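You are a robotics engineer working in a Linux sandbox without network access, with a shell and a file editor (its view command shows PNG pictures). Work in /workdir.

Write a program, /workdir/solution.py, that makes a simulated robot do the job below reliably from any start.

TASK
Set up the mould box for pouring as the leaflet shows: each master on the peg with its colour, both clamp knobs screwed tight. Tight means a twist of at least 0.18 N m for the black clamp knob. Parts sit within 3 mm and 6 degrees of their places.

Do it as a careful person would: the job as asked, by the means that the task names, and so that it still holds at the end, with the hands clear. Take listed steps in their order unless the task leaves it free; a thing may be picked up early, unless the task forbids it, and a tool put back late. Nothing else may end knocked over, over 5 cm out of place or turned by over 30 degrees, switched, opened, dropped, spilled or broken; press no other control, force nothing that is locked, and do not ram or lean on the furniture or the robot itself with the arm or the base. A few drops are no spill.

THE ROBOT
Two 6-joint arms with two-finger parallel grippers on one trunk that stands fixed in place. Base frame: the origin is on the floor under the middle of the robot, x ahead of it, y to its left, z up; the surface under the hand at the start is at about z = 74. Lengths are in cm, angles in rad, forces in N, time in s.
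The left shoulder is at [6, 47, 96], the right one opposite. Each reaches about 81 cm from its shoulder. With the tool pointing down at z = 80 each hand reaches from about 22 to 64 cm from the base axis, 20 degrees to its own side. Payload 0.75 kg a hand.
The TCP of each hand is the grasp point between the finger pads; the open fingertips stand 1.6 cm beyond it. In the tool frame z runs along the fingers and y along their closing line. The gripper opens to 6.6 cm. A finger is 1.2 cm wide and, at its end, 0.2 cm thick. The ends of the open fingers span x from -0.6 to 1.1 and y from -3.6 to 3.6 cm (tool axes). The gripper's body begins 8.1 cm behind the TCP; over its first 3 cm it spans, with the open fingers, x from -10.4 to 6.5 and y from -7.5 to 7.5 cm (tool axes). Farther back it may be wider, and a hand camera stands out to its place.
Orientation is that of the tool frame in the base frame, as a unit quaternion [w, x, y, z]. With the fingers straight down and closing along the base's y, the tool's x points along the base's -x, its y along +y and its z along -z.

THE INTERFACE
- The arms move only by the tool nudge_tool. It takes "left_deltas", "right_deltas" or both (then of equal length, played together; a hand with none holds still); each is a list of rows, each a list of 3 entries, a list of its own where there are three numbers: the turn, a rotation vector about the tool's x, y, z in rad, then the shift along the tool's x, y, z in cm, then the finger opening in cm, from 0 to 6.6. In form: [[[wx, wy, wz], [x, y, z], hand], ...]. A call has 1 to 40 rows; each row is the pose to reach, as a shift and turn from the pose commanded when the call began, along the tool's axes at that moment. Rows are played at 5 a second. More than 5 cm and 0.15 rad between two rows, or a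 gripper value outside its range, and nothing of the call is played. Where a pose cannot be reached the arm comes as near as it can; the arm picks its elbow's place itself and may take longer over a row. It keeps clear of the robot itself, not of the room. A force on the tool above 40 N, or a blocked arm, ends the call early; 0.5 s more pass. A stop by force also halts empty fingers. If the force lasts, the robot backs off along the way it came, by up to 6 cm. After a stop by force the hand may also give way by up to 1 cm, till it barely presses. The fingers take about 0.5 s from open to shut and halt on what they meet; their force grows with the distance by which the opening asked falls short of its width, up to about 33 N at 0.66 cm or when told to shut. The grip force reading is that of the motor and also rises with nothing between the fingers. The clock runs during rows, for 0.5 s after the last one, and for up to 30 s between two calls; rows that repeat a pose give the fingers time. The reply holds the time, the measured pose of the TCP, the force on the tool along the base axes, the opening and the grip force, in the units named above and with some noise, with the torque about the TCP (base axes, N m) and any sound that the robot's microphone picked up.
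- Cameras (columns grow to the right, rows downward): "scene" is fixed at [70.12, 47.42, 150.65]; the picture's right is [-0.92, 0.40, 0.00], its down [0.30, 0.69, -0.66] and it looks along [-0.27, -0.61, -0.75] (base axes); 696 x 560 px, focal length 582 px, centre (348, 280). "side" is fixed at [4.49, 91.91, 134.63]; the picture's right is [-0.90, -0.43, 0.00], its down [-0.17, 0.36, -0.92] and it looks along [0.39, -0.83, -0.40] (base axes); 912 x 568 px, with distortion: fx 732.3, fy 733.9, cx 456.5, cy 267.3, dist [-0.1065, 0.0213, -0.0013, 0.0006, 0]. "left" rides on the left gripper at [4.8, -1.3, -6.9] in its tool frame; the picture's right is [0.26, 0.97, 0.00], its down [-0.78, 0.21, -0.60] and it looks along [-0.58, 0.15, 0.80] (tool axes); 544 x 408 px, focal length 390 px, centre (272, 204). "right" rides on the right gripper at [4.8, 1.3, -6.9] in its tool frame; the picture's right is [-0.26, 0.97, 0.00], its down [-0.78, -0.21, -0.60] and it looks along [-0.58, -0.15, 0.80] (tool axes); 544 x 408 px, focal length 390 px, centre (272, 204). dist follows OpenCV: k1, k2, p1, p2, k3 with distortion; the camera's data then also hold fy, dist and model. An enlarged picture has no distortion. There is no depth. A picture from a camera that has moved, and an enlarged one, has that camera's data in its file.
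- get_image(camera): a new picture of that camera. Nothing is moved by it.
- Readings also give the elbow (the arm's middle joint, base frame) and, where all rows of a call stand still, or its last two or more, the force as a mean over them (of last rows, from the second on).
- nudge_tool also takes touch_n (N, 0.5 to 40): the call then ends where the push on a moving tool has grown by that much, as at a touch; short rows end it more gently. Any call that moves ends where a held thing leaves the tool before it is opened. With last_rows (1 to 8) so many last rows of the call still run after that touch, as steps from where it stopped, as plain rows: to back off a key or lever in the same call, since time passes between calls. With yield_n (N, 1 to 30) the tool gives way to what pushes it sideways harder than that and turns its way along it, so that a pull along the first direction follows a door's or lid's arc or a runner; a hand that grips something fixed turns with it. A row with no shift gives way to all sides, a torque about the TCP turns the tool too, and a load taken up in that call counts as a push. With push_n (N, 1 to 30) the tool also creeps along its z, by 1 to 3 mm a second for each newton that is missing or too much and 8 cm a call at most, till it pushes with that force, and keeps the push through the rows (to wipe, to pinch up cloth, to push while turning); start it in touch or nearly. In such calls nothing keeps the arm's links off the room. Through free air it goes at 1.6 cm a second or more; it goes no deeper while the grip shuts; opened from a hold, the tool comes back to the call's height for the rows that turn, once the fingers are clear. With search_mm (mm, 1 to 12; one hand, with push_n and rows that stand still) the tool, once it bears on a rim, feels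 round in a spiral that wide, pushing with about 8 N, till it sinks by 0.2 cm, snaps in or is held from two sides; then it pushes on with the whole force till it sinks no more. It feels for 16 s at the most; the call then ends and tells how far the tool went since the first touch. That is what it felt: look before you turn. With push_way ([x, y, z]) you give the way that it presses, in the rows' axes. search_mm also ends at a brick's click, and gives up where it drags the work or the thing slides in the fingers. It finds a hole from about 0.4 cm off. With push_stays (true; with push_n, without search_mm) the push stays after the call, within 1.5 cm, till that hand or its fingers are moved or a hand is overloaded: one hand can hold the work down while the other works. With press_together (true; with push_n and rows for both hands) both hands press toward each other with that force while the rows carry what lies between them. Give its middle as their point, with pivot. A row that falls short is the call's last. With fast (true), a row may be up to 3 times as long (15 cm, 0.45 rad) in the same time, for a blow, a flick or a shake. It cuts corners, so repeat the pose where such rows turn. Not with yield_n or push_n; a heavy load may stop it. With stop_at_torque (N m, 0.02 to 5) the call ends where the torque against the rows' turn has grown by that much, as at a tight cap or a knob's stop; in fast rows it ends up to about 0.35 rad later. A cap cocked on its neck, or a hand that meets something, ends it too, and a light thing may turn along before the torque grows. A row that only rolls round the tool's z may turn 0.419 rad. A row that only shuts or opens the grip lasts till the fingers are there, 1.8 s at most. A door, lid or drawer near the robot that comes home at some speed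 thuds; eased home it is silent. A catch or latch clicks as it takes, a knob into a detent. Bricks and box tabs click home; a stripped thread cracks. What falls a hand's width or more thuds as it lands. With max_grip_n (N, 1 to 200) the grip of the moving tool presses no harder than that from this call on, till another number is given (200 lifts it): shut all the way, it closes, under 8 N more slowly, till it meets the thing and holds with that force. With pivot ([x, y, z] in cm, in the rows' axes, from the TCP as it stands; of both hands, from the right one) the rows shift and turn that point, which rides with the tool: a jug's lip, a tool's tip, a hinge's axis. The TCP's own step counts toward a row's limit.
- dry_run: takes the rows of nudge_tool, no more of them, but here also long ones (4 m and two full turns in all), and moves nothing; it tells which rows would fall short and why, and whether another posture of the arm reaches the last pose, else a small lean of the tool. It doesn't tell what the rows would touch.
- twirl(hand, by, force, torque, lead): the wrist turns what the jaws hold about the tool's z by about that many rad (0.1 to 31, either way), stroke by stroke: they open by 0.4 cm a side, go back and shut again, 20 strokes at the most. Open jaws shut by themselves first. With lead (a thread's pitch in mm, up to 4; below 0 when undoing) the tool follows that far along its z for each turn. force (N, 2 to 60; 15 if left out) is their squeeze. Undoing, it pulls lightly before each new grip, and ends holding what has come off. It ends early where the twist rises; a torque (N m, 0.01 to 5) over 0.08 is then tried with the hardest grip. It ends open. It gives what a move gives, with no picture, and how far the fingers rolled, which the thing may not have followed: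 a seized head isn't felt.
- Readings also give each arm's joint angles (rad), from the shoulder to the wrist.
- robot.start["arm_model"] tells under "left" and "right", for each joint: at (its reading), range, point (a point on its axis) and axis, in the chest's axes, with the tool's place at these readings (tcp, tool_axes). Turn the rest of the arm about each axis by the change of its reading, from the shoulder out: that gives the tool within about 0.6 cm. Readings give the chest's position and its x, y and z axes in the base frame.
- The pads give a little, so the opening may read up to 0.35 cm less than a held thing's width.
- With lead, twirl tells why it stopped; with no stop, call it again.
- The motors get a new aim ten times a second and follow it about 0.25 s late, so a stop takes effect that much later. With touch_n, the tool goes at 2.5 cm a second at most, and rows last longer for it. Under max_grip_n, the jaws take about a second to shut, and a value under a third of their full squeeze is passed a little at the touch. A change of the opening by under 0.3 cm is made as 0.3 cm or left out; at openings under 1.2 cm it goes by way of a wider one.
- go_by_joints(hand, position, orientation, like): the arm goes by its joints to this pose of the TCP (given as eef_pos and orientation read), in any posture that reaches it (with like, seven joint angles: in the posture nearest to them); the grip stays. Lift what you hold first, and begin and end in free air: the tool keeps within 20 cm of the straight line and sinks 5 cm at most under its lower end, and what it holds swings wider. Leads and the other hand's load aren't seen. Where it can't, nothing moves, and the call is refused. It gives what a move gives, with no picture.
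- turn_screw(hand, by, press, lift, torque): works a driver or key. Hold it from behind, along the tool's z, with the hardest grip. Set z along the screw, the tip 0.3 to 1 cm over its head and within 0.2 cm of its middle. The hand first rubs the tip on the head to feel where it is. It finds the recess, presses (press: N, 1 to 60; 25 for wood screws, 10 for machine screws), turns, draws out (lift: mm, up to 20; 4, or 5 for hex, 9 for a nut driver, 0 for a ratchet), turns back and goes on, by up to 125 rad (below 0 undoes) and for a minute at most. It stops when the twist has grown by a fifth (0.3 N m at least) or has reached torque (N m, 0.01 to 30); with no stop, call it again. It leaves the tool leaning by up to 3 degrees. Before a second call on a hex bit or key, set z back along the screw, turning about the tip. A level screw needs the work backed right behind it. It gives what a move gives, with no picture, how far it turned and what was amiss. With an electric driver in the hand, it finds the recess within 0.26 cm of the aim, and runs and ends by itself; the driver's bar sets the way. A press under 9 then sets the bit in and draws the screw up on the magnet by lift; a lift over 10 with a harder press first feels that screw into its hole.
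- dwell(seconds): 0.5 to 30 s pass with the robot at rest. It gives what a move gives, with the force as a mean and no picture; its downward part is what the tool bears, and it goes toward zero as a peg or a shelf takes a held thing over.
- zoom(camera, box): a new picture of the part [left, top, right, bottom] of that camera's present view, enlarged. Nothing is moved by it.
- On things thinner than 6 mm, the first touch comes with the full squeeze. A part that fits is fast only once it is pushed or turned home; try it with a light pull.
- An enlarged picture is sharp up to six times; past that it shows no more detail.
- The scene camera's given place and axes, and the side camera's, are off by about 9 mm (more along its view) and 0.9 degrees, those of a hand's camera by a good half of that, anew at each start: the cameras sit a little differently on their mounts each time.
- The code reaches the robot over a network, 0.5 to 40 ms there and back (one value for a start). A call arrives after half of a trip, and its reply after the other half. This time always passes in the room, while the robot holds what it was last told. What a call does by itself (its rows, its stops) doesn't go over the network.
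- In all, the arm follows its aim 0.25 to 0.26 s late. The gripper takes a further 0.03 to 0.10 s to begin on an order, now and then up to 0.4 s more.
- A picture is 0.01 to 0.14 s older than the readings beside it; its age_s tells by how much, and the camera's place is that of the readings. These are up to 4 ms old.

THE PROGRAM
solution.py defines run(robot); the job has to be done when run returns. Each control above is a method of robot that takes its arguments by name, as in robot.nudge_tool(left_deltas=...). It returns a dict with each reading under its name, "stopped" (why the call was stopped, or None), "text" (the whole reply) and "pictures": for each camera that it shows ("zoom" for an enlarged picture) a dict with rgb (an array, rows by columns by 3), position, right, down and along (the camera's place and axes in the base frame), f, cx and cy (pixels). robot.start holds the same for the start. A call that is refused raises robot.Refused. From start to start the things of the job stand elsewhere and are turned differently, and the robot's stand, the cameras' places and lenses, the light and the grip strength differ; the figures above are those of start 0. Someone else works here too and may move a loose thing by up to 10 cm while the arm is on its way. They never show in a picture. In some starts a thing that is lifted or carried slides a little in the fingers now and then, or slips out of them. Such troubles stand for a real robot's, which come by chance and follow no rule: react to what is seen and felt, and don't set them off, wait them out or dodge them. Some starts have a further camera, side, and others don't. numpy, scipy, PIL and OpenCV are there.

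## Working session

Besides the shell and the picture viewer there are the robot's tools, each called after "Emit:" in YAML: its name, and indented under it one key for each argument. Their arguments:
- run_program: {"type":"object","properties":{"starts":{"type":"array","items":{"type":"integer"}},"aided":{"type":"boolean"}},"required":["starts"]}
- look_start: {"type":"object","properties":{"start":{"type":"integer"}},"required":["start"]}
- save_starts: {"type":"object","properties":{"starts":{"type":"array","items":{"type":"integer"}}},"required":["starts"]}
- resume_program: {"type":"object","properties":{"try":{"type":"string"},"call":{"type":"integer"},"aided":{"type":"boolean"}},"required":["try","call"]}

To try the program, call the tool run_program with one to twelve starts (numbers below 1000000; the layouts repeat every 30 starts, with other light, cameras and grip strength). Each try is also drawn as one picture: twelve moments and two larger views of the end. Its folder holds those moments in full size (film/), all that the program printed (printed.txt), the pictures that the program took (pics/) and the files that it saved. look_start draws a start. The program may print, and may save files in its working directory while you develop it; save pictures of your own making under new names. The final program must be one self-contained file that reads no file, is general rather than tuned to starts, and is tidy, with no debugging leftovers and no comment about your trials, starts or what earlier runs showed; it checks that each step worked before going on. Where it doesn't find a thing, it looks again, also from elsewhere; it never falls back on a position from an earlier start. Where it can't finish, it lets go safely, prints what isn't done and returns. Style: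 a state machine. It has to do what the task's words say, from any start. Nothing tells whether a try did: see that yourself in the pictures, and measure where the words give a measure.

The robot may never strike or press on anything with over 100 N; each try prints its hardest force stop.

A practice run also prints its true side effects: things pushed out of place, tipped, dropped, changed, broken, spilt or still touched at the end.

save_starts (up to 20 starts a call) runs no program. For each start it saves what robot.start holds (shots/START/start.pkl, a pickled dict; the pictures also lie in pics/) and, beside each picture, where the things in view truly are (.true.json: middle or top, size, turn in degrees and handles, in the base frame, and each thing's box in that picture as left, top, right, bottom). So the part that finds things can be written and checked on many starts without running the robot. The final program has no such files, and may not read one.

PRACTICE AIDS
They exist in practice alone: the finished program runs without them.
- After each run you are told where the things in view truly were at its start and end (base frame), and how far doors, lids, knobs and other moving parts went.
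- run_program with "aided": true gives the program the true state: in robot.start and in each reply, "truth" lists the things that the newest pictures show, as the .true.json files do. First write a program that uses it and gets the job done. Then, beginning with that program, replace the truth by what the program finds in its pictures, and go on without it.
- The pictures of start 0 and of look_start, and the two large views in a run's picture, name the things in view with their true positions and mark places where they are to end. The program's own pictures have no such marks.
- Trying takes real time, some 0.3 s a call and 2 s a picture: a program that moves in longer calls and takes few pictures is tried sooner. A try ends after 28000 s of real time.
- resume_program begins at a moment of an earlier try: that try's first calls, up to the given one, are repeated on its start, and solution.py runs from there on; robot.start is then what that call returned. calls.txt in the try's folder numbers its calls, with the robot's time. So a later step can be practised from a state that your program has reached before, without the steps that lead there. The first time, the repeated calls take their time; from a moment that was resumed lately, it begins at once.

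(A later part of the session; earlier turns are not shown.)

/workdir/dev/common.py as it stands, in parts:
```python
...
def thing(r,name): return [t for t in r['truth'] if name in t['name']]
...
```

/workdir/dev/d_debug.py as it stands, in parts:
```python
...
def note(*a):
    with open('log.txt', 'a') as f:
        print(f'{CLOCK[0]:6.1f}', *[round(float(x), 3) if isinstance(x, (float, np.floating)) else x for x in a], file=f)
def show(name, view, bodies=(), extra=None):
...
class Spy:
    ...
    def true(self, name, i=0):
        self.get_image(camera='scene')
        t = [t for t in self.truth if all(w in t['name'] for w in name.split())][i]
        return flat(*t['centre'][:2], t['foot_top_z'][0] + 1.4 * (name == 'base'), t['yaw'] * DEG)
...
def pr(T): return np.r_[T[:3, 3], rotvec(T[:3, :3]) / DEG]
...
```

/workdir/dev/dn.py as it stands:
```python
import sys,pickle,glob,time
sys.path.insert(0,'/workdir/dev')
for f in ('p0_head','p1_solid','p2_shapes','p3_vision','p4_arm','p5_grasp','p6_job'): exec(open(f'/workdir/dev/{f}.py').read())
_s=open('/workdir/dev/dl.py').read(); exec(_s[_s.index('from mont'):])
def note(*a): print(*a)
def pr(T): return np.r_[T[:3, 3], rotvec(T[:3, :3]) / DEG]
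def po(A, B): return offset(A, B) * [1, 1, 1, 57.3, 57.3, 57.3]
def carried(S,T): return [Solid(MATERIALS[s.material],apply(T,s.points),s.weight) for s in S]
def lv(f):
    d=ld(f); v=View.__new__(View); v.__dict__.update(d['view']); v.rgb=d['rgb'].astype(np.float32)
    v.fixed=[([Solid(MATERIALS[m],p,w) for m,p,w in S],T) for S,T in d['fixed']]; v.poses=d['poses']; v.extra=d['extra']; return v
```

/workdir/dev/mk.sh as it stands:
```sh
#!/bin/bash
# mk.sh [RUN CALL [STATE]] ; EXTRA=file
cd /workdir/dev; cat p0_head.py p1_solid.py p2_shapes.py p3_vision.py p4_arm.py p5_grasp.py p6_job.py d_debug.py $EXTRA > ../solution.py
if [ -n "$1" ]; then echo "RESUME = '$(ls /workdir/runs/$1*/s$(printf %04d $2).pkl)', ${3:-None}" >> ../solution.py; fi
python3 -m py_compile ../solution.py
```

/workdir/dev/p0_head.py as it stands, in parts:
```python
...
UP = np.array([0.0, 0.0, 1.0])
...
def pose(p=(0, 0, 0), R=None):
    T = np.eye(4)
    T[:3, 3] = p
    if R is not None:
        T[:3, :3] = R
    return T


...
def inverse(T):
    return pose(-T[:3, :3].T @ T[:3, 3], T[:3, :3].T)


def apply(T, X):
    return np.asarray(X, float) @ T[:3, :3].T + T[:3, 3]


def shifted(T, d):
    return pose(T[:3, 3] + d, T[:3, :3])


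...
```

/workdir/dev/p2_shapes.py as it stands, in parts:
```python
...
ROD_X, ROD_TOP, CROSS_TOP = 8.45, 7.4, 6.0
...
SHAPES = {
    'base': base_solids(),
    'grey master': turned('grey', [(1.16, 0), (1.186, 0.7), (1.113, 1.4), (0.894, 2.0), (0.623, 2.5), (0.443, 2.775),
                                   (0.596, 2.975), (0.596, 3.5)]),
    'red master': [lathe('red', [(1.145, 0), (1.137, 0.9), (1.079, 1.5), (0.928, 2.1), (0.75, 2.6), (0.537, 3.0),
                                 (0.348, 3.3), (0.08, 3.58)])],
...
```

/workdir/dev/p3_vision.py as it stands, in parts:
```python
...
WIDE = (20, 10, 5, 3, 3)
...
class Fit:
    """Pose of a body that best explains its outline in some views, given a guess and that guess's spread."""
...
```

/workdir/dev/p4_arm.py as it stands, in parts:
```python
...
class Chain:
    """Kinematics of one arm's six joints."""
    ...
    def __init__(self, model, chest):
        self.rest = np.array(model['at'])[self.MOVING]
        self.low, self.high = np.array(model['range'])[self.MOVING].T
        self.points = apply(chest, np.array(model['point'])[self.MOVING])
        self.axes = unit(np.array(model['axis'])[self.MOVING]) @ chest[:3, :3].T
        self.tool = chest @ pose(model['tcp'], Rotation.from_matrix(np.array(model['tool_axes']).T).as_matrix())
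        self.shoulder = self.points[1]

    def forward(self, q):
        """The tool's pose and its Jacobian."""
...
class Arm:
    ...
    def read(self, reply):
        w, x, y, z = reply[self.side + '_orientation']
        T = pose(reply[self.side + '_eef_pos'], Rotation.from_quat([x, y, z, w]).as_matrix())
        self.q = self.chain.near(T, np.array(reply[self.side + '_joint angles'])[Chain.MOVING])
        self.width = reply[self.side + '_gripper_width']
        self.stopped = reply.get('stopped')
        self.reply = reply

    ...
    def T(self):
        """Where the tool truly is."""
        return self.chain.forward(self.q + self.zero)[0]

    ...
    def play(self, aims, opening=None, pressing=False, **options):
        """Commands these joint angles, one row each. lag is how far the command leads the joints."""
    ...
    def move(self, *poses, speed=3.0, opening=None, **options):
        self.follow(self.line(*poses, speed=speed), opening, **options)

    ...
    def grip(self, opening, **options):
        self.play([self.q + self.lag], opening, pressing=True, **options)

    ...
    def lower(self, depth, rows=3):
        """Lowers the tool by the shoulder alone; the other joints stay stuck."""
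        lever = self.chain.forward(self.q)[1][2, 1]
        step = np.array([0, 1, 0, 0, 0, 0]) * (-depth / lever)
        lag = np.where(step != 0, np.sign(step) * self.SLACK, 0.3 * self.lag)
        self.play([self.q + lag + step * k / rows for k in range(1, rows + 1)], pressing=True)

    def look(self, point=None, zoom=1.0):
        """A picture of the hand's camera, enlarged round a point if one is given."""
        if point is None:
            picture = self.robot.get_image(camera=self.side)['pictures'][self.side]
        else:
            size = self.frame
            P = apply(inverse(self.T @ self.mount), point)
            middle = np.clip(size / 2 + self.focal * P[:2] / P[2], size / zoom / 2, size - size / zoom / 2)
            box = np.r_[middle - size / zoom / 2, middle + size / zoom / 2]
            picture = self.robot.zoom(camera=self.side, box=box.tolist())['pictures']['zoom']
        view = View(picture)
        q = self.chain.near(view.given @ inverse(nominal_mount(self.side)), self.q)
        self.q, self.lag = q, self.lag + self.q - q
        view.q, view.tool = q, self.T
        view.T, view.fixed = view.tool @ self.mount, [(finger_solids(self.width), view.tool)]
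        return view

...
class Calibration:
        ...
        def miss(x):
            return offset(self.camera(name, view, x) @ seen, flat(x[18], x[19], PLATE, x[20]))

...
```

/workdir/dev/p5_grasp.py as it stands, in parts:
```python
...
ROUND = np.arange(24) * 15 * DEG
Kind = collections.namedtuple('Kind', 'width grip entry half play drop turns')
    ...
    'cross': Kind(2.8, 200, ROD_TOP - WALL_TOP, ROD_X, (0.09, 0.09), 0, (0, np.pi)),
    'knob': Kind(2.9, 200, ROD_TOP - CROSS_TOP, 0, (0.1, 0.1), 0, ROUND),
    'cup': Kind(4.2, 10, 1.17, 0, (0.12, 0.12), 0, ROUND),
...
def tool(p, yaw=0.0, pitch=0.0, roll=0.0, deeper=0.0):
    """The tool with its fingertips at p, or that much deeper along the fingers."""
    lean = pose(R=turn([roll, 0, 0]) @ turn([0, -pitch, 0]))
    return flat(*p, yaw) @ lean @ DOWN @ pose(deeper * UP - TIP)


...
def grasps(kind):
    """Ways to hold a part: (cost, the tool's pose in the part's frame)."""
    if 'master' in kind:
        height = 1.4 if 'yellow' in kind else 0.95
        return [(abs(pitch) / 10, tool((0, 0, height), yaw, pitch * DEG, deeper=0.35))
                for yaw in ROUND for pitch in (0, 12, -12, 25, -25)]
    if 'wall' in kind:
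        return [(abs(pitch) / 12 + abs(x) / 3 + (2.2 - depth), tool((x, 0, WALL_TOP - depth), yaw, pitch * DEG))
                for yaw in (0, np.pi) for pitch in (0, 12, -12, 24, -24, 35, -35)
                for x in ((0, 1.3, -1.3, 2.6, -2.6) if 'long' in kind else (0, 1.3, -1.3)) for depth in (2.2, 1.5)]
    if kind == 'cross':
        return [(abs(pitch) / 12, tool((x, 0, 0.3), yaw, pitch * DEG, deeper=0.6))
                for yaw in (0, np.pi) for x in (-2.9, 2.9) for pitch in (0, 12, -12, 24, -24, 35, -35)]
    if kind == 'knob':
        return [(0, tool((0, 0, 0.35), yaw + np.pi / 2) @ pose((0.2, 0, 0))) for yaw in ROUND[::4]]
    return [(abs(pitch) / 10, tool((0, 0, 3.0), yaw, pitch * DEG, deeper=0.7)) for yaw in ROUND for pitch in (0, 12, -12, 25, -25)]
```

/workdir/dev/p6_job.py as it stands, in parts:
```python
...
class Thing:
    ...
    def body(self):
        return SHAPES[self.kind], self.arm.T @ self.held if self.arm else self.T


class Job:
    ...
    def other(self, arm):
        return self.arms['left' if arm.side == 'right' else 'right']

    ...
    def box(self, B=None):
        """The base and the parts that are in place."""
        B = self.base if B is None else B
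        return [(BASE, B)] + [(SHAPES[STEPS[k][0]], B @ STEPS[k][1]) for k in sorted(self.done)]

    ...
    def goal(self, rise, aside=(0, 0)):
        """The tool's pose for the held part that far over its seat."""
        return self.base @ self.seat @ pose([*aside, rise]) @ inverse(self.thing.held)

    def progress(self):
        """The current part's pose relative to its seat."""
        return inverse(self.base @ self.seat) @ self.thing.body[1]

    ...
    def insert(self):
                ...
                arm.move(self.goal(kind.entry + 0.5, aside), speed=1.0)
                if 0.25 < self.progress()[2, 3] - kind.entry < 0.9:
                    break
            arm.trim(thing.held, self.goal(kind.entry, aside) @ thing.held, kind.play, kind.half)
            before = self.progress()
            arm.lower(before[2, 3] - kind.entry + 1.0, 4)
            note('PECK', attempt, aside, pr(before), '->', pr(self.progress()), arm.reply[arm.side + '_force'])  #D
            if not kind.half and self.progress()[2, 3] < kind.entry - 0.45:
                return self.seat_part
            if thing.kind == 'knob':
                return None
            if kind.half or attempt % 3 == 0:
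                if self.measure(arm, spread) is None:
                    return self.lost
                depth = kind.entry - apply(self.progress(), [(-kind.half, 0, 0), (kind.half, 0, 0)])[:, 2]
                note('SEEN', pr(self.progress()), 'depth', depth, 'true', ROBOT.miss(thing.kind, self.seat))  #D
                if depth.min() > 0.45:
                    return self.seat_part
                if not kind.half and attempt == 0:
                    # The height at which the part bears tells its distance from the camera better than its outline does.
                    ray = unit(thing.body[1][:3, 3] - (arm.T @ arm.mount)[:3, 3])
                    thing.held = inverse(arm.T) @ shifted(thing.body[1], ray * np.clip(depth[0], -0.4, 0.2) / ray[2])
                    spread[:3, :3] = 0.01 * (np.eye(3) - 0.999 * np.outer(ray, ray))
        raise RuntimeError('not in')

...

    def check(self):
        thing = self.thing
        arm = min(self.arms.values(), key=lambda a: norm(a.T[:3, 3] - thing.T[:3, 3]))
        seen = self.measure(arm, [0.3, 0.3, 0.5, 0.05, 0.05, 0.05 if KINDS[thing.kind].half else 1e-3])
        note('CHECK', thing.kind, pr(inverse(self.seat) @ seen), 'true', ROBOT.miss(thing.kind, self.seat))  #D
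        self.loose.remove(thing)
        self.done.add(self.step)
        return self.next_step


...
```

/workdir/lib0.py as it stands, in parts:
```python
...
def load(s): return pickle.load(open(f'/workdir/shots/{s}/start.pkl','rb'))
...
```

```bash
cd /workdir; ./l 021
```

```text
 128.6 == insert call 83 cpu 1 v1
 128.6 base 0.933 626 [0.07 0.1 -0.12 0.05 -0.55 -0.02]
 128.6 measure near base 0.978 399 [-0.06 -0.01 0.14 0.16 0.22 0.11] grey master 0.718 103 [0.07 0.03 0.05 0.02 0.08 0.]
 132.6 trim 3 [0.1 -0.52 0. 0.]
 133.9 PECK 0 [0. 0.] [-0.04 -0.1 1.4 0.01 -0.63 -0.5] -> [-0.13 0.12 0.25 0.65 -1.02 -0.72] [0.3, -2.3, 4.9]
 133.9 == seat_part call 90 cpu 1 v4
 134.9 home [-0.11 -0.02 0.22 0.19 -0.22 -0.21]
 137.7 == check call 93 cpu 1 v4
 137.7 base 0.905 662 [0.06 0.02 -0.16 -0.22 -0.28 -0.12]
 137.7 measure near base 0.968 405 [-0.04 -0.03 0.21 0.22 0.34 0.17] grey master 0.723 173 [-0.03 -0.04 0.13 0.09 1.93 0.]
 137.7 CHECK grey master [-0.06 0. 0.08 1.15 1.48 -0.06] true [0.02 -0.02 0. 0. 0. -90.]
 137.7 == next_step call 96 cpu 2 v7
 137.7 == find_part call 96 cpu 2 v7
 137.7 == pick call 97 cpu 2 v7
 137.7 plan yellow master left tip [0. 0. 1.05] way [0. 0. -1.] lean [0. 0. 0.] 55.033
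 137.7 watch [9, 16, 0, 34, 1, 28, 13, 21, 8, 17, 12, 19]
 145.0 see yellow master 0.844 45 [0.35 0.2 -0.09 -0.1 0.03 -0.]
 146.2 see yellow master 0.872 78 [-0.18 -0.01 0.35 0.11 0.26 0.]
 148.7 at grasp [-0.25 -0.01 0.14 0.1 0.07 0.06]
 149.7 width 2.15
 151.9 width 2.15
 151.9 in hand 0.817 60 [-0.02 0.01 0.04 0.23 -0.24 -0.]
 151.9 == carry call 109 cpu 3 v9
 151.9 seat [3.42 0. 0. 0. 0. 120.] 0.0
 157.3 == insert call 112 cpu 3 v9
 157.3 base 0.937 740 [0.07 0. -0.05 -0.33 -0.2 -0.3]
 157.3 measure near base 0.915 385 [-0.02 -0.14 0.16 0.23 -0.03 0.11] yellow master 0.916 83 [0.06 -0.1 -0.04 0.08 -0.04 -0.]
 164.1 trim 7 [0.22 -0.29 0. 0.]
 165.5 PECK 0 [0. 0.] [0.1 0.04 1.25 0.24 -0.9 -0.62] -> [-0.17 -0.08 0.4 0.53 -0.04 -1.01] [0.9, -3.1, 3.3]
 165.5 == seat_part call 123 cpu 4 v12
 166.2 home [-0.12 -0.04 0.1 0.13 0.04 -0.51]
 168.5 == check call 126 cpu 4 v12
 168.5 base 0.956 766 [0.01 0.17 -0.18 -0.28 -0.01 -0.18]
 168.5 measure near base 0.93 425 [0.02 -0.15 0.1 0.23 -0.19 0.12] yellow master 0.958 71 [0.11 -0.02 0.05 -0.61 -1.27 0.]
 168.5 CHECK yellow master [0.07 0.06 0.14 0.82 -0.9 0.07] true [0.02 0.07 0. -0. -0. -94.]
 168.5 == next_step call 129 cpu 4 v15
 168.5 == find_part call 129 cpu 4 v15
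 168.5 == pick call 130 cpu 5 v15
 168.5 plan red master left tip [0. 0. 0.6] way [0. 0. -1.] lean [0. 0. 0.] 51.284
 168.5 watch [1, 13, 5, 14, 8, 11, 4, 9, 10, 17, 0, 29]
 177.0 see red master 0.977 44 [0.19 0.27 0.14 0.17 0.12 0.]
 178.3 see red master 0.806 62 [-0.02 0. 0.12 0.07 0.06 -0.]
 181.7 at grasp [0.03 0.01 0.06 -0.01 -0.1 -0.09]
 182.7 width 2.18
 184.9 width 2.18
 184.9 in hand 0.794 63 [-0.15 0.09 0.07 -0.12 0.09 0.]
 184.9 == carry call 143 cpu 5 v17
 184.9 seat [0. 0. 0. 0. 0. 180.] 0.0
 189.9 == insert call 146 cpu 6 v17
 189.9 base 0.77 654 [-0.15 0.15 -0.26 -0.08 0.07 -0.12]
 189.9 measure near base 0.948 445 [0.07 -0.06 0.21 0.09 0.34 0.13] red master 0.679 84 [0.06 -0.06 -0.04 0.07 0.08 0.]
 193.3 trim 1 [0.25 -0.01 0. 0.]
 194.6 PECK 0 [0. 0.] [0.08 -0.15 1.44 -0.39 -0.08 -0.02] -> [-0.15 0.09 0.29 0.41 0.48 -0.08] [-0.7, 1.6, 3.6]
 194.6 == seat_part call 151 cpu 7 v20
 195.3 home [-0.08 0. 0.27 0.03 0.18 0.05]
 197.6 == check call 154 cpu 7 v20
 197.6 base 0.791 684 [-0.07 0.07 -0.19 -0.14 -0.2 -0.13]
 197.6 measure near base 0.942 474 [0.09 -0.03 0.19 0.17 0.17 0.13] red master 0.949 59 [-0.02 0.01 0.22 0.1 0.79 0.]
 197.6 CHECK red master [-0.03 -0.03 0.22 -0.08 0.83 -0.] true [0. 0. 0. 0. 0. -90.]
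 197.6 == next_step call 157 cpu 9 v23
 197.6 == find_part call 157 cpu 9 v23
 197.6 == pick call 158 cpu 9 v23
 197.6 plan long wall left tip [-1.3 0. 3.] way [0.41 -0. -0.91] lean [0. 0. 0.] 58.919
 197.6 watch [189, 203, 195, 207, 176, 181, 151, 159, 124, 146]
 208.8 see long wall 0.776 85 [0.14 0.23 0.04 -0.04 -0.42 -0.13]
 210.0 see long wall 0.613 142 [0.02 0.12 0.01 0.01 -0.12 -0.05]
 213.4 at grasp [-0.07 0.03 -0.72 0.27 0.2 -0.17]
 214.4 width 0.39
 216.8 width 0.39
 216.8 in hand 0.943 122 [-0.01 0.06 0.07 0.13 0.02 0.32]
 216.8 == carry call 171 cpu 10 v25
 216.8 seat [0. 3.83 0. 0. 0. 180.] 0.0
 228.8 == insert call 175 cpu 10 v25
 228.8 base 0.929 652 [0.07 0.05 -0.13 0.42 -0.47 -0.06]
 228.8 measure near base 0.917 259 [0.03 -0.24 0.09 -0.33 0.24 -0.12] long wall 0.902 275 [-0.04 -0.09 -0.07 -0.04 3.7 0.17]
 235.3 trim 7 [0.22 0.12 0. 0.32]
 236.6 PECK 0 [0. 0.] [0.06 -0.19 5.16 -0.87 -0.15 -0.25] -> [-0.2 0.12 3.44 0.51 0.56 -0.33] [-1.0, 1.1, 2.1]
 236.6 base 0.948 505 [-0.02 0.24 -0.08 0.27 -0.13 0.16]
 236.6 measure near base 0.862 213 [0.01 -0.24 0.19 -0.03 0.06 -0.07] long wall 0.849 265 [0.19 -0.1 0.1 -1.11 -4.49 0.48]
 236.6 SEEN [0.02 0.08 3.45 -0.01 -4.02 0.11] depth [1.36 0.61] true [-0.15 0.05 2.9 0. 0. 0.]
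 236.6 == seat_part call 189 cpu 11 v31
 238.9 home [-0.02 0.08 0.27 0.01 -0.26 0.19]
 241.5 == check call 192 cpu 11 v31
 241.5 base 0.936 557 [-0.02 0.21 -0.21 -0.48 0.1 0.01]
 241.5 measure near base 0.838 341 [0.02 -0.2 0.17 -0.31 0.26 -0.02] long wall 0.752 270 [0. 0.12 0.04 0.25 0.08 0.06]
 241.5 CHECK long wall [-0.02 0.11 0.02 1.07 -0.09 0.06] true [-0.05 0.06 0. 0. 0. 0.]
 241.5 == next_step call 195 cpu 12 v34
 241.5 == find_part call 195 cpu 12 v34
 241.5 == pick call 196 cpu 12 v34
 241.5 plan long wall left tip [0. 0. 3.] way [0.41 -0. -0.91] lean [16. -0. -0.] 58.926
 241.5 watch [162, 167, 164, 173, 160, 204, 152, 161, 146, 147, 129, 126]
 253.2 see long wall 1.0 104 [0.28 0.36 -0.1 -0.03 -0.6 0.19]
 254.4 see long wall 0.806 170 [0.02 0.14 0.06 0.1 0.14 -0.37]
 257.6 at grasp [-0. -0.21 0.09 -0.01 -0.06 0.11]
 259.7 width 0.59
 262.9 width 0.39
 262.9 in hand 0.991 114 [-0.09 0.12 0.05 0.08 0.5 0.3]
 262.9 == carry call 210 cpu 12 v36
 262.9 seat [0. -3.83 0. 0. 0. 0.] 0.0
 269.0 == insert call 213 cpu 13 v36
 269.0 base 0.887 758 [0. 0.23 -0.17 0.21 -0.29 0.1]
 269.0 measure near base 0.909 318 [-0.27 -0.07 0.14 -0.15 0.04 0.04] long wall 0.801 241 [-0.12 0.07 0.42 0.94 -0.98 0.38]
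 274.4 trim 3 [-0.23 -0.06 0. 0.37]
 275.8 PECK 0 [0. 0.] [-0.19 0.21 5.38 -0.04 0.18 -0.3] -> [0.13 -0.1 3.88 -1.19 -1.01 -0.31] [-0.5, 0.4, 2.2]
 275.8 base 0.892 743 [0.27 0.09 -0.14 0.12 -0.1 -0.01]
 275.8 measure near base 0.843 278 [-0.28 -0.08 0.22 -0.14 0.09 -0.1] long wall 0.85 234 [0.08 0.02 -0.03 0.16 0.31 -0.07]
 275.8 SEEN [0.05 -0.12 3.78 -1.32 -1.35 -0.28] depth [0.79 0.53] true [-0.03 -0.03 3.6 0. 0. 0.]
 275.8 == seat_part call 225 cpu 14 v42
 278.4 home [0.02 0. 0.36 -0.51 -0.38 -0.34]
 280.9 == check call 228 cpu 14 v42
 280.9 base 0.885 683 [0.28 0.07 -0.23 0.14 -0.09 -0.01]
 280.9 measure near base 0.87 359 [-0.27 -0.07 0.14 -0.19 0.25 -0.13] long wall 0.705 210 [0.01 -0.04 -0.08 0.12 0.79 0.11]
 280.9 CHECK long wall [0.01 0.03 0.02 -0.05 -0.65 0.25] true [-0.05 0.06 0. 0. 0. 0.]
 280.9 == next_step call 231 cpu 14 v45
 280.9 == find_part call 231 cpu 14 v45
 280.9 == pick call 232 cpu 14 v45
 280.9 plan short wall left tip [-1.3 0. 3.7] way [0.41 0. -0.91] lean [0. 0. 0.] 58.308
 280.9 watch [61, 61, 67, 82, 84, 97, 75, 66, 98, 98, 104, 105]
 290.3 see short wall 0.781 64 [0.41 0.12 -0.02 -0.03 -0.55 1.04]
 291.6 see short wall 0.815 119 [0.03 0.1 0.17 -0.14 -0.57 -0.4]
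 293.3 at grasp [-0.09 0.03 0.09 0.06 0.04 0.15]
 294.2 width 0.39
 296.5 width 0.39
 296.5 in hand 0.765 98 [0.01 -0.13 -0.02 -0.05 -0.17 0.25]
 296.5 == carry call 244 cpu 16 v47
 296.5 seat [6.04 0. 0. 0. 0. 90.] 0.5
 301.6 == insert call 247 cpu 16 v47
 301.6 base 0.833 777 [0.1 0.05 -0.2 0.22 -0.32 0.02]
 301.6 measure near base 0.867 477 [0.26 -0.31 0.23 -0. -0.2 0.46] short wall 0.807 166 [0.07 -0.17 0.02 0.22 -0.39 0.06]
 303.9 trim 1 [0.43 0.27 0. -0.09]
 305.2 PECK 0 [0. 0.] [0.1 0.1 5.03 0.53 -0.23 0.13] -> [-0.07 -0.14 3.89 -0.14 0.62 0.19] [1.0, -1.6, 2.2]
 305.2 base 0.821 771 [-0.27 0.31 -0.22 0.07 0.33 -0.46]
 305.2 measure near base 0.895 475 [0.19 -0.27 0.28 -0.1 -0.13 0.37] short wall 0.746 142 [0.06 -0.05 0.06 -0.43 -0.41 -0.06]
 305.2 SEEN [0.01 -0. 3.86 0.52 0.33 0.23] depth [0.56 0.6] true [-0.06 0.04 3.8 0. 0. 1.]
 305.2 == seat_part call 255 cpu 17 v53
 307.7 home [0.27 -0.04 1.1 0.51 -0.6 -0.38]
 310.0 == check call 258 cpu 18 v53
 310.0 base 0.827 731 [-0.16 0.27 -0.3 0.07 0.04 -0.36]
 310.0 measure near base 0.831 543 [0.2 -0.26 0.28 0.13 -0.11 0.31] short wall 0.965 115 [0.4 -0.14 0.05 -0.77 -4.75 -0.08]
 310.0 CHECK short wall [0.09 0.39 0.08 4.78 -0.16 -0.02] true [0.04 0.06 0. 0. 0. 0.]
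 310.0 == next_step call 261 cpu 18 v56
 310.0 == find_part call 261 cpu 18 v56
 310.0 == pick call 262 cpu 18 v56
 310.0 plan short wall left tip [-1.3 0. 3.] way [0. 0. -1.] lean [0. 0. 0.] 57.697
 310.0 watch [90, 85, 80, 67, 81, 77, 55, 69, 67, 90]
 319.9 see short wall 0.767 86 [0.29 0.38 -0.08 0.02 -0.51 -0.01]
 321.1 see short wall 0.645 124 [0.02 -0.12 -0.18 -0.15 -0.18 -0.2]
 323.3 at grasp [-0.07 0.14 -0.09 0.11 0.5 0.13]
 324.3 width 0.39
 326.6 width 0.39
 326.6 in hand 0.928 83 [0.04 -0.05 0.22 0.21 0.05 -0.18]
 326.6 == carry call 273 cpu 20 v58
 326.6 seat [-6.04 0. 0. 0. 0. 90.] 2.0
 331.2 == insert call 276 cpu 20 v58
 331.2 base 0.768 847 [-0.11 0.29 -0.12 -0.08 0.62 -0.04]
 331.2 measure near base 0.753 362 [-0.01 0. 0.06 -0.03 -0.16 -0.08] short wall 0.74 154 [0.22 0.02 0.49 0.97 -2.37 0.34]
 338.7 trim 6 [0.04 -0.24 0. 0.17]
 340.0 PECK 0 [0. 0.] [0.13 0.15 5.14 0.45 -0.92 -0.24] -> [-0.16 -0.02 3.56 -0.37 -0.11 -0.03] [-0.5, -1.1, 2.9]
 340.0 base 0.775 809 [-0. -0.01 -0.05 -0. 0.18 0.07]
 340.0 measure near base 0.766 472 [-0. -0. 0.11 0.08 -0.32 -0.] short wall 0.808 125 [0.06 -0.05 -0. 0.44 0.02 0.38]
 340.0 SEEN [-0.13 0.05 3.49 -0.59 0.22 0.28] depth [0.93 0.96] true [-0.16 0.02 3.3 0. 0. 0.]
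 340.0 == seat_part call 289 cpu 24 v64
 343.1 home [-0.08 -0.01 1.88 -0.04 0.37 0.15]
 345.4 == check call 292 cpu 24 v64
 345.4 base 0.807 790 [0.06 -0.01 -0.1 -0.21 0.38 -0.2]
 345.4 measure near base 0.827 507 [0. 0.01 0.05 0.22 -0.3 -0.01] short wall 0.732 112 [0.04 -0.02 -0.06 -0.01 0.71 0.19]
 345.4 CHECK short wall [0. -0.02 -0.01 -0.62 -0.13 0.4] true [-0.04 -0.06 0. 0. 0. 0.]
 345.4 == next_step call 295 cpu 24 v67
 345.4 == find_part call 295 cpu 24 v67
 345.4 == pick call 296 cpu 24 v67
 345.4 plan cross right tip [-2.9 0. -0.3] way [0. 0. -1.] lean [0. 0. 0.] 55.448
 348.9 watch [254, 238, 254, 231, 251, 252, 244, 263, 262, 244, 247, 230]
 355.8 see cross 0.989 180 [0.25 -0.44 0.15 0.02 -0.17 -0.24]
 357.0 see cross 0.998 458 [-0.01 0.02 0.04 -0.35 -0.3 0.07]
 358.8 at grasp [0.12 0.08 -0.07 0.03 -0.1 -0.3]
 359.7 width 2.74
 362.0 width 2.74
 362.0 in hand 1.0 386 [-0.02 0.05 -0.06 0.09 0.09 -0.63]
 362.0 == carry call 309 cpu 25 v69
 362.0 seat [0. 0. 5.2 0. 0. 180.] 0.0
 368.2 == insert call 312 cpu 25 v69
 368.2 base 0.804 705 [0.06 -0.23 -0.13 0.07 -0.6 0.3]
 368.2 measure near base 0.638 157 [-0.07 0.24 0.07 0.26 0.05 -0.09] cross 0.79 595 [-0.12 -0.06 -0.06 1.37 0.47 -1.04]
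 372.6 trim 4 [-0.19 0.03 0. -0.24]
 373.9 PECK 0 [0. 0.] [0.06 0.16 2.88 0.57 -0.27 0.14] -> [0.05 -0.08 1.83 -0.26 0.01 -0.08] [1.4, 2.8, 2.1]
 373.9 base 0.772 646 [0.08 -0.28 0.03 -1.67 -0.06 0.18]
 373.9 measure near base 0.594 121 [-0.14 0.17 -0.03 0.39 -0.13 -0.23] cross 0.72 608 [-0.09 -0.07 -0.21 0.46 5.4 -0.17]
 373.9 SEEN [-0.12 -0.1 1.59 0.9 5.76 -0.4] depth [-0.24 1.46] true [-0.1 -0.02 0.4 0. 0. 0.]
 378.8 trim 1 [0.18 -0.18 0. -0.14]
 380.2 PECK 1 [-0. 0.] [0.01 0.1 2.56 0.18 -0.25 0.08] -> [-0.11 -0.03 1.55 -0.47 -0.06 -0.75] [-1.6, -1.2, 0.0]
 380.2 base 0.781 643 [0.03 -0.02 0.04 -0.8 0. 0.03]
 380.2 measure near base 0.361 124 [0.01 0.1 -0.06 -0.03 -0. -0.03] cross 0.744 602 [-0.04 -0.03 -0.02 0.02 0.79 0.29]
 380.2 SEEN [-0.17 -0.14 1.49 0.2 0.85 -0.48] depth [0.58 0.83] true [-0.1 -0.02 1.1 0. 0. 0.]
 380.2 == seat_part call 329 cpu 31 v78
 384.0 home [-0.02 0.1 0.3 0.06 -0.09 -0.4]
 386.2 == check call 332 cpu 31 v78
 386.2 base 0.816 606 [0.01 0.06 -0.14 1.88 -0.09 0.]
 386.2 measure near base 0.571 253 [-0.13 0.22 0.12 0.36 0.23 -0.14] cross 0.741 517 [0. 0.09 0.01 2.64 -0.25 0.09]
 386.2 CHECK cross [-0.02 0.19 0.15 0.78 -0.03 0.07] true [0. 0. -0. 0. 0. 0.]
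 386.2 == next_step call 335 cpu 32 v81
 386.2 == find_part call 335 cpu 32 v81
 386.2 == pick call 336 cpu 32 v81
 386.2 plan knob right tip [0.17 -0.1 0.35] way [0. 0. -1.] lean [0. 0. 0.] 42.205
 386.2 watch [35, 34, 44, 31, 34, 25, 26]
 391.7 see knob 0.956 45 [0.23 -0.43 0.06 -0.01 -0.03 -0.05]
 393.0 see knob 0.78 91 [0. 0.05 -0.05 -0.07 0.04 -0.04]
 395.3 at grasp [0.14 -0.02 0.14 0.06 -0.35 -0.34]
 396.2 width 2.79
 398.5 width 2.79
 398.5 in hand 0.866 82 [0.05 0.09 -0.07 0.3 0.17 0.]
 398.5 == carry call 346 cpu 33 v83
 398.5 seat [8.45 0. 6. 0. 0. 120.] 0.0
 405.1 == insert call 349 cpu 33 v83
 405.1 base 0.72 861 [-0.01 0.1 0.08 0.01 -0.13 0.11]
 405.1 measure near base 0.738 251 [-0.06 0.03 0.1 -0.06 0.36 -0.21] knob 0.743 109 [-0. -0.04 -0.02 0.04 -0. -0.]
 411.4 trim 3 [-0.29 0.48 0. 0.]
 412.8 PECK 0 [0. 0.] [-0.02 -0.01 1.63 -0.26 -0.29 -0.25] -> [-0.05 -0.04 0.83 -0.52 -0.62 -0.24] [1.0, -0.8, 2.7]
 412.8 == seat_part call 358 cpu 35 v86
 413.7 home [-0.09 0.02 0.49 0.05 0.19 -0.21]
 417.2 == check call 361 cpu 35 v86
 417.2 base 0.702 848 [0.06 -0.01 -0.1 0.15 -0.43 0.26]
 417.2 measure near base 0.692 387 [-0.04 0.03 0.07 -0.05 0.38 -0.28] knob 0.694 111 [-0.01 -0.02 0.5 -2.38 1.11 0.]
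 417.2 CHECK knob [0.03 -0.03 0.53 -1.93 -1.93 0.06] true [-0.02 0.03 0.6 0. 0. 0.]
 417.2 == next_step call 364 cpu 37 v89
 417.2 == find_part call 364 cpu 37 v89
 417.2 == pick call 365 cpu 37 v89
 417.2 plan knob right tip [-0. -0.2 0.35] way [0. 0. -1.] lean [0. 0. 0.] 42.358
 417.2 watch [19, 19, 23, 30, 21, 34, 35]
 424.3 see knob 0.708 72 [0.1 -0.39 -0. 0.03 0.15 -1.03]
 425.7 see knob 0.624 101 [0.06 0.02 -0.15 0.01 0.11 0.84]
 428.5 at grasp [0.03 0.03 -0.07 0.07 -0.19 -0.2]
 429.4 width 2.79
 431.7 width 2.79
 431.7 in hand 0.759 87 [0.09 -0.01 0.01 0.1 -0.09 -0.]
 431.7 == carry call 375 cpu 38 v91
 431.7 seat [-8.45 0. 6. 0. 0. 180.] 0.0
 437.3 == insert call 377 cpu 38 v91
 437.3 base 0.822 876 [0.03 -0.14 -0.12 0.15 -0.28 0.24]
 437.3 measure near base 0.742 161 [-0.15 0.05 0.02 0.04 0.11 -0.2] knob 0.771 105 [0.02 -0.12 0.12 -0.01 0.01 -0.]
 445.6 trim 9 [0.28 -0.43 0. 0.]
 446.9 PECK 0 [0. 0.] [0.06 0.21 2.23 0.08 -0.62 -0.1] -> [0.05 0.19 1.15 -1.18 -0.14 -0.09] [-4.1, -6.1, 9.9]
```

View /workdir/runs/021_start2/film.png

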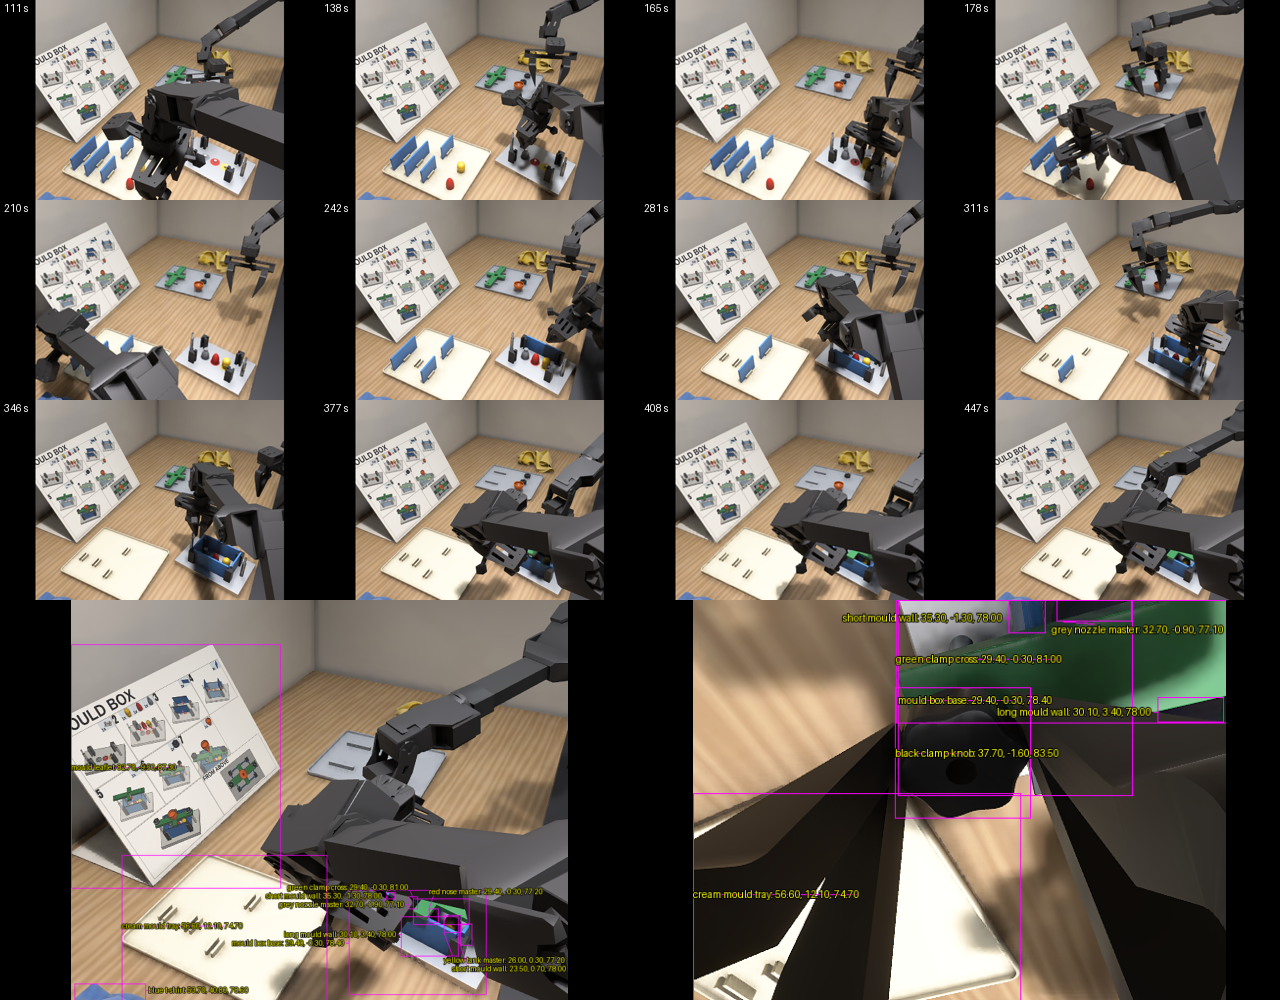

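```bash
cd /workdir/dev; cat > t11.py <<'E'
def t11(job):
    def state():
        arm = job.thing.arm; thing = job.thing
        def rep(tag):
            r = arm.reply
            note(tag, pr(job.progress()), 'w', arm.width, r[arm.side + '_force'], r[arm.side + '_ft_torque'], 'q5', arm.q[5], 'true', ROBOT.miss('knob', job.seat), pr(ROBOT.true('base')))
            note([ (t['centre'], t['yaw']) for t in ROBOT.truth if 'knob' in t['name']])
        arm.move(job.goal(0.3), speed=0.6)
        rep('down')
        for k in range(4):
            r = ROBOT.twirl(hand=arm.side, by=12, force=15, torque=0.25, lead=1.0)
            print(r['text']); print(r.keys())
            arm.read(r); rep('twirl')
            v = job.other(arm).look(apply(job.base, job.seat[:3, 3]), 3); show('k', v)
            if r['stopped']: break
    state.__self__ = job; state.__name__ = 'check'
    return state
E
EXTRA=t11.py ./mk.sh 021 358 t11; grep -n "" ../runs/021_start2/calls.txt | sed -n '355,360p'
```

```text
355:355 410.0 s nudge_tool
356:356 410.7 s nudge_tool
357:357 411.4 s nudge_tool
358:358 412.8 s nudge_tool
359:359 413.7 s nudge_tool
360:360 415.9 s nudge_tool
```

Emit:
resume_program:
  try: "021_start2"
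  call: 358
  aided: true

```text
start 2: the program ran to its end; ended at 550 s after 11 calls; force stops 1, the hardest at 41 N; side effects: mb knob0 is still touched; picture: runs/022_start2/film.png
truly, at the start (base frame, cm): mould box base middle [48.6, -13.5, 78.4], turned -166.0 degrees; grey nozzle master middle [48.0, 5.8, 76.1], turned -90.0 degrees; red nose master middle [48.0, 18.2, 76.2], turned -90.0 degrees; yellow tank master middle [48.0, 12.0, 76.2], turned -90.0 degrees; long mould wall middle [66.0, 15.5, 77.0], turned -90.0 degrees; short mould wall middle [55.5, 17.5, 77.0], turned -90.0 degrees; long mould wall middle [61.0, 15.5, 77.0], turned -90.0 degrees; short mould wall middle [55.5, 7.5, 77.0], turned -90.0 degrees; green clamp cross middle [61.0, -42.8, 75.7], turned -89.0 degrees; orange pouring cup middle [48.0, -37.0, 76.3], turned -89.0 degrees; black clamp knob middle [48.0, -43.8, 75.2], turned -89.0 degrees; black clamp knob middle [48.1, -50.0, 75.2], turned -89.0 degrees; grey mould tray middle [54.0, -42.9, 74.8], turned -89.0 degrees; cream mould tray middle [56.0, 12.0, 74.7], turned -90.0 degrees
truly, at the end (base frame, cm): mould box base middle [29.1, -0.1, 78.4], turned 169.0 degrees; grey nozzle master middle [32.4, -0.8, 77.1], turned -56.0 degrees; red nose master middle [29.1, -0.1, 77.2], turned -101.0 degrees; yellow tank master middle [25.8, 0.5, 77.2], turned -161.0 degrees; long mould wall middle [29.9, 3.6, 78.0], turned 169.0 degrees; short mould wall middle [56.5, 17.5, 77.0], turned -90.0 degrees; long mould wall middle [28.4, -3.8, 78.0], turned -11.0 degrees; short mould wall middle [21.0, -1.0, 77.9], turned -127.0 degrees; green clamp cross middle [29.8, 1.7, 80.3], turned -11.0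 degrees; orange pouring cup middle [48.0, -37.0, 76.3], turned -89.0 degrees; black clamp knob middle [20.8, 1.5, 82.6], turned -166.0 degrees; black clamp knob middle [48.1, -50.0, 75.2], turned -89.0 degrees; cream mould tray middle [56.7, 12.0, 74.7], turned -90.0 degrees; blue t-shirt middle [53.7, 40.8, 78.6], its own corners (two of the hem, then the upper outer ends) [[54.3, 43.5, 78.6], [44.5, 39.6, 74.1], [52.2, 43.3, 74.1], [60.3, 29.2, 74.1]], the middle of its top edge [52.7, 37.7, 74.7], 12% lying open
t_gripper_width: 6.58
left_gripper_force: 0.1
left_joint angles: [0.593, 0.087, 0.0, 1.948, 0.634, 0.993, -1.625]
left_elbow: [13.1, 42.21, 125.4]
right_eef_pos: [21.16, 1.33, 84.86]
right_orientation: [0.002, 0.646, 0.763, 0.005]
right_force: [0.2, 1.2, -0.4]
right_mean force: [0.39, 2.02, 0.45]
right_ft_torque: [0.0, -0.03, 0.0]
right_gripper_width: 6.6
right_gripper_force: 0.0
right_joint angles: [1.271, 0.646, 0.0, 1.319, -0.009, 1.168, 2.677]
right_elbow: [12.79, -25.2, 116.4]
chest position: [0.0, 0.01, 96.0]
chest axes: [[1.0, 0.0, 0.0], [0.0, 1.0, 0.0], [0.0, 0.0, 1.0]]
stops so far: 1, the hardest at 41 N
fingers rolled: 8.046
strokes: 6
dict_keys(['stopped', 'text', 'time', 'left_eef_pos', 'left_orientation', 'left_force', 'left_mean force', 'left_ft_torque', 'left_gripper_width', 'left_gripper_force', 'left_joint angles', 'left_elbow', 'right_eef_pos', 'right_orientation', 'right_force', 'right_mean force', 'right_ft_torque', 'right_gripper_width', 'right_gripper_force', 'right_joint angles', 'right_elbow', 'chest position', 'chest axes', 'stops so far', 'fingers rolled', 'strokes', 'truth', 'pictures'])
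time: 550.3
left_eef_pos: [32.86, 16.92, 95.02]
left_orientation: [0.18, 0.78, 0.561, -0.209]
left_force: [-0.1, 0.2, 0.9]
left_mean force: [-0.16, 0.05, 0.07]
left_ft_torque: [0.0, 0.0, 0.0]
left_gripper_width: 6.58
left_gripper_force: 0.1
left_joint angles: [0.593, 0.087, 0.0, 1.948, 0.634, 0.993, -1.625]
left_elbow: [13.1, 42.21, 125.4]
right_eef_pos: [20.29, 2.03, 84.96]
right_orientation: [-0.01, 0.769, -0.639, -0.002]
right_force: [0.1, 1.1, 0.6]
right_mean force: [-0.18, 0.43, 0.65]
right_ft_torque: [0.07, -0.02, 0.01]
right_gripper_width: 0.0
right_gripper_force: 0.2
right_joint angles: [1.29, 0.649, 0.0, 1.309, -0.007, 1.162, -0.463]
right_elbow: [12.39, -24.99, 116.3]
chest position: [0.0, 0.01, 96.0]
chest axes: [[1.0, 0.0, 0.0], [0.0, 1.0, 0.0], [0.0, 0.0, 1.0]]
stops so far: 1, the hardest at 41 N
fingers rolled: 6.283
strokes: 3
stopped: the grip shut on nothing
dict_keys(['stopped', 'text', 'time', 'left_eef_pos', 'left_orientation', 'left_force', 'left_mean force', 'left_ft_torque', 'left_gripper_width', 'left_gripper_force', 'left_joint angles', 'left_elbow', 'right_eef_pos', 'right_orientation', 'right_force', 'right_mean force', 'right_ft_torque', 'right_gripper_width', 'right_gripper_force', 'right_joint angles', 'right_elbow', 'chest position', 'chest axes', 'stops so far', 'fingers rolled', 'strokes', 'truth', 'pictures'])
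```

```bash
cd /workdir; W=420 ./l 022; cat runs/022*/printed.txt | head -40
```

```text
 412.8 == check call 358 cpu 1 v1
 415.1 TEXT stops so far: 1, the hardest at 41 N
 415.1 down [-0.17 -0.03 0.9 0.1 -0.28 -0.39] w 2.79 [0.0, 1.0, 5.1] [-0.2, 0.3, -0.04] q5 -0.065 true [-0.02 0.03 0.6 0. 0. 0.] [29.3 -0.3 75.4 0. 0. 170.]
 415.1 [([21.0, 1.2, 82.8], -70.0), ([48.1, -50.0, 75.2], -89.0)]
 484.8 TEXT stops so far: 1, the hardest at 41 N
 484.8 TEXT fingers rolled: 8.046
 484.8 TEXT strokes: 6
 484.8 twirl [-0.36 0.26 1.46 0.35 2.37 -157.98] w 6.6 [0.2, 1.2, -0.4] [0.0, -0.03, 0.0] q5 2.677 true [0.07 0.04 0.5 -0. -0. -93.] [29.1 0. 75.4 0. 0. 168.]
 484.8 [([20.9, 1.7, 82.7], -165.0), ([48.1, -50.0, 75.2], -89.0)]
 550.3 STOPPED twirl the grip shut on nothing
 550.3 TEXT stops so far: 1, the hardest at 41 N
 550.3 TEXT fingers rolled: 6.283
 550.3 TEXT strokes: 3
 550.3 TEXT stopped: the grip shut on nothing
 550.3 twirl [-1.19 -0.34 1.57 0.92 1.28 23.07] w 0.0 [0.1, 1.1, 0.6] [0.07, -0.02, 0.01] q5 -0.465 true [0.01 -0.01 0.4 -0. -0. -95.] [29.1 -0.1 75.4 0. 0. 169.]
 550.3 [([20.8, 1.5, 82.6], -166.0), ([48.1, -50.0, 75.2], -89.0)]
time: 484.8
left_eef_pos: [32.86, 16.92, 95.0]
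left_orientation: [0.18, 0.78, 0.561, -0.209]
left_force: [0.0, -0.1, 1.1]
left_mean force: [0.11, 0.03, -0.06]
left_ft_torque: [0.0, 0.01, 0.0]
left_gripper_width: 6.58
left_gripper_force: 0.1
left_joint angles: [0.593, 0.087, 0.0, 1.948, 0.634, 0.993, -1.625]
left_elbow: [13.1, 42.21, 125.4]
right_eef_pos: [21.16, 1.33, 84.86]
right_orientation: [0.002, 0.646, 0.763, 0.005]
right_force: [0.2, 1.2, -0.4]
right_mean force: [0.39, 2.02, 0.45]
right_ft_torque: [0.0, -0.03, 0.0]
right_gripper_width: 6.6
right_gripper_force: 0.0
right_joint angles: [1.271, 0.646, 0.0, 1.319, -0.009, 1.168, 2.677]
right_elbow: [12.79, -25.2, 116.4]
chest position: [0.0, 0.01, 96.0]
chest axes: [[1.0, 0.0, 0.0], [0.0, 1.0, 0.0], [0.0, 0.0, 1.0]]
stops so far: 1, the hardest at 41 N
fingers rolled: 8.046
strokes: 6
dict_keys(['stopped', 'text', 'time', 'left_eef_pos', 'left_orientation', 'left_force', 'left_mean force', 'left_ft_torque', 'left_gripper_width', 'left_gripper_force', 'left_joint angles', 'left_elbow', 'right_eef_pos', 'right_orientation', 'right_force', 'right_mean force', 'right_ft_torque', 'right_gripper_width', 'right_gripper_force', 'right_joint angles', 'right_elbow', 'chest position', 'chest axes', 'stops so far', 'fingers rolled', 'strokes', 'truth', 'pictures'])
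time: 550.3
left_eef_pos: [32.86, 16.92, 95.02]
left_orientation: [0.18, 0.78, 0.561, -0.209]
left_force: [-0.1, 0.2, 0.9]
left_mean force: [-0.16, 0.05, 0.07]
left_ft_torque: [0.0, 0.0, 0.0]
left_gripper_width: 6.58
left_gripper_force: 0.1
left_joint angles: [0.593, 0.087, 0.0, 1.948, 0.634, 0.993, -1.625]
left_elbow: [13.1, 42.21, 125.4]
right_eef_pos: [20.29, 2.03, 84.96]
right_orientation: [-0.01, 0.769, -0.639, -0.002]
right_force: [0.1, 1.1, 0.6]
right_mean force: [-0.18, 0.43, 0.65]
right_ft_torque: [0.07, -0.02, 0.01]
```

```bash
cd /workdir/dev; python3 - <<'E'
exec(open('dn.py').read())
st=pickle.load(open('/workdir/shots/2/start.pkl','rb'))
chest = pose(st['chest position'], np.array(st['chest axes']).T)
for s in ('left','right'):
    c=Chain(st['arm_model'][s],chest); X,J=c.forward(np.array([c.rest[0],.6,1.2,0,1.3,0])); print(c.low,c.high,J[:,5],X[:3,2])
E
python3 - <<'E'
s=open('p4_arm.py').read()
s=s.replace('''    def look(self, point=None''','''    def roll(self, angle, step=0.41, **options):
        """Turns the tool about its own axis; the other joints stay stuck."""
        count = int(abs(angle) / step) + 1
        rows = [[[0, 0, angle * k / count], [0, 0, 0], self.opening] for k in range(1, count + 1)]
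        aim = self.q + self.lag + np.array([0, 0, 0, 0, 0, angle])
        self.read(self.robot.nudge_tool(**{self.side + '_deltas': rows}, **options))
        self.lag = np.zeros(6) if self.stopped else aim - self.q

    @property
    def twist(self):
        """The torque that resists a clockwise turn of the tool."""
        return -float(np.dot(self.reply[self.side + '_ft_torque'], self.T[:3, 2]))

    def look(self, point=None''')
open('p4_arm.py','w').write(s)
s=open('p5_grasp.py').read()
s=s.replace("@ pose((0.2, 0, 0)))","@ pose((0.28, 0, 0)))")
s=s.replace("'knob': Kind(2.9, 200, ROD_TOP - CROSS_TOP, 0, (0.1, 0.1), 0, ROUND)","'knob': Kind(2.9, 200, ROD_TOP - CROSS_TOP, 0, (0.1, 0.1), 0, ROUND)")
open('p5_grasp.py','w').write(s)
s=open('p6_job.py').read()
s=s.replace("""                return self.seat_part
            if thing.kind == 'knob':
                return None
""","""                return self.screw if thing.kind == 'knob' else self.seat_part
""")
s=s.replace("""                if depth.min() > 0.45:
                    return self.seat_part
""","""                if depth.min() > 0.45:
                    return self.screw if thing.kind == 'knob' else self.seat_part
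""")
s=s.replace('''    def check(self):''','''    def screw(self):
        """Runs the knob down with a light grip, stroke by stroke, then tightens it slowly with a firm one."""
        thing, arm = self.thing, self.thing.arm
        def rep(tag):  #D
            r = arm.reply  #D
            note(tag, pr(self.progress()), 'w', arm.width, r[arm.side + '_force'], 'twist', arm.twist, 'q5', arm.q[5], 'true', ROBOT.miss('knob', self.seat), pr(ROBOT.true('base'))[[0, 1, 5]])  #D
        arm.lower(self.progress()[2, 3] - 0.3, 2)
        arm.grip(0, max_grip_n=8)
        rep('down')  #D
        for stroke in range(12):
            arm.roll(2.75 - arm.q[5], stop_at_torque=0.08)
            rep('stroke')  #D
            if arm.stopped:
                break
            self.regrip(8)
            rep('regrip')  #D
        self.regrip(200)
        rep('regrip')  #D
        for k in range(12):  #D
            arm.roll(0.08, 0.04)  #D
            rep('tighten')  #D
            if arm.twist > 0.3:  #D
                break  #D
        arm.play([arm.q])
        rep('relaxed')  #D
        thing.T = thing.body[1]
        arm.grip(4.2)
        thing.arm = None
        arm.move(shifted(arm.T, 4 * UP), speed=1.5)
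        return self.check

    def regrip(self, force):
        """Lets go of the knob, turns back by whole lobes and takes it again."""
        thing, arm = self.thing, self.thing.arm
        thing.T, thing.arm = thing.body[1], None
        arm.grip(4.2)
        arm.roll(-np.pi / 3 * int((arm.q[5] + 2.9) / (np.pi / 3)))
        fit = Fit([arm.look()], *thing.body, [0.3, 0.3, 0.15, 0.005, 0.005, 0.3], self.box(), WIDE)
        note('knob', fit.support, fit.count, po(fit.T, thing.T), 'in tool', pr(inverse(arm.T) @ fit.T)); show('knob', fit.outlines[0].view, [(SHAPES['knob'], fit.T), *self.box()])  #D
        arm.grip(0, max_grip_n=force)
        thing.arm, thing.held = arm, inverse(arm.T) @ thing.T

    def check(self):''')
open('p6_job.py','w').write(s)
E
./mk.sh
```

```text
[-3.05 -1.82  0.03 -3.05 -1.83 -3.05] [3.05 1.22 3.11 3.05 2.2  3.05] [ 0.01 -0.    0.   -0.02  0.04  1.  ] [ 0.02 -0.04 -1.  ]
[-3.05 -1.82  0.03 -3.05 -1.83 -3.05] [3.05 1.22 3.11 3.05 2.2  3.05] [ 0.01 -0.01  0.    0.04  0.02 -1.  ] [ 0.04  0.02 -1.  ]
```

```bash
cd /workdir/dev; python3 - <<'E'
s=open('p4_arm.py').read()
s=s.replace("np.array([0, 0, 0, 0, 0, angle])","np.array([0, 0, 0, 0, 0, self.chain.sense * angle])")
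s=s.replace("""        self.shoulder = self.points[1]
""","""        self.shoulder = self.points[1]
        self.sense = np.sign(self.axes[5] @ self.tool[:3, 2])
""")
s=s.replace('''    @property
    def twist(self):''','''    @property
    def rolled(self):
        """How far the tool is turned clockwise from the middle of its range."""
        return self.chain.sense * self.q[5]

    @property
    def twist(self):''')
open('p4_arm.py','w').write(s)
s=open('p6_job.py').read()
s=s.replace("arm.roll(2.75 - arm.q[5],","arm.roll(2.75 - arm.rolled,").replace("int((arm.q[5] + 2.9)","int((arm.rolled + 2.9)")
open('p6_job.py','w').write(s)
E
./mk.sh
```

```text
(no output)
```

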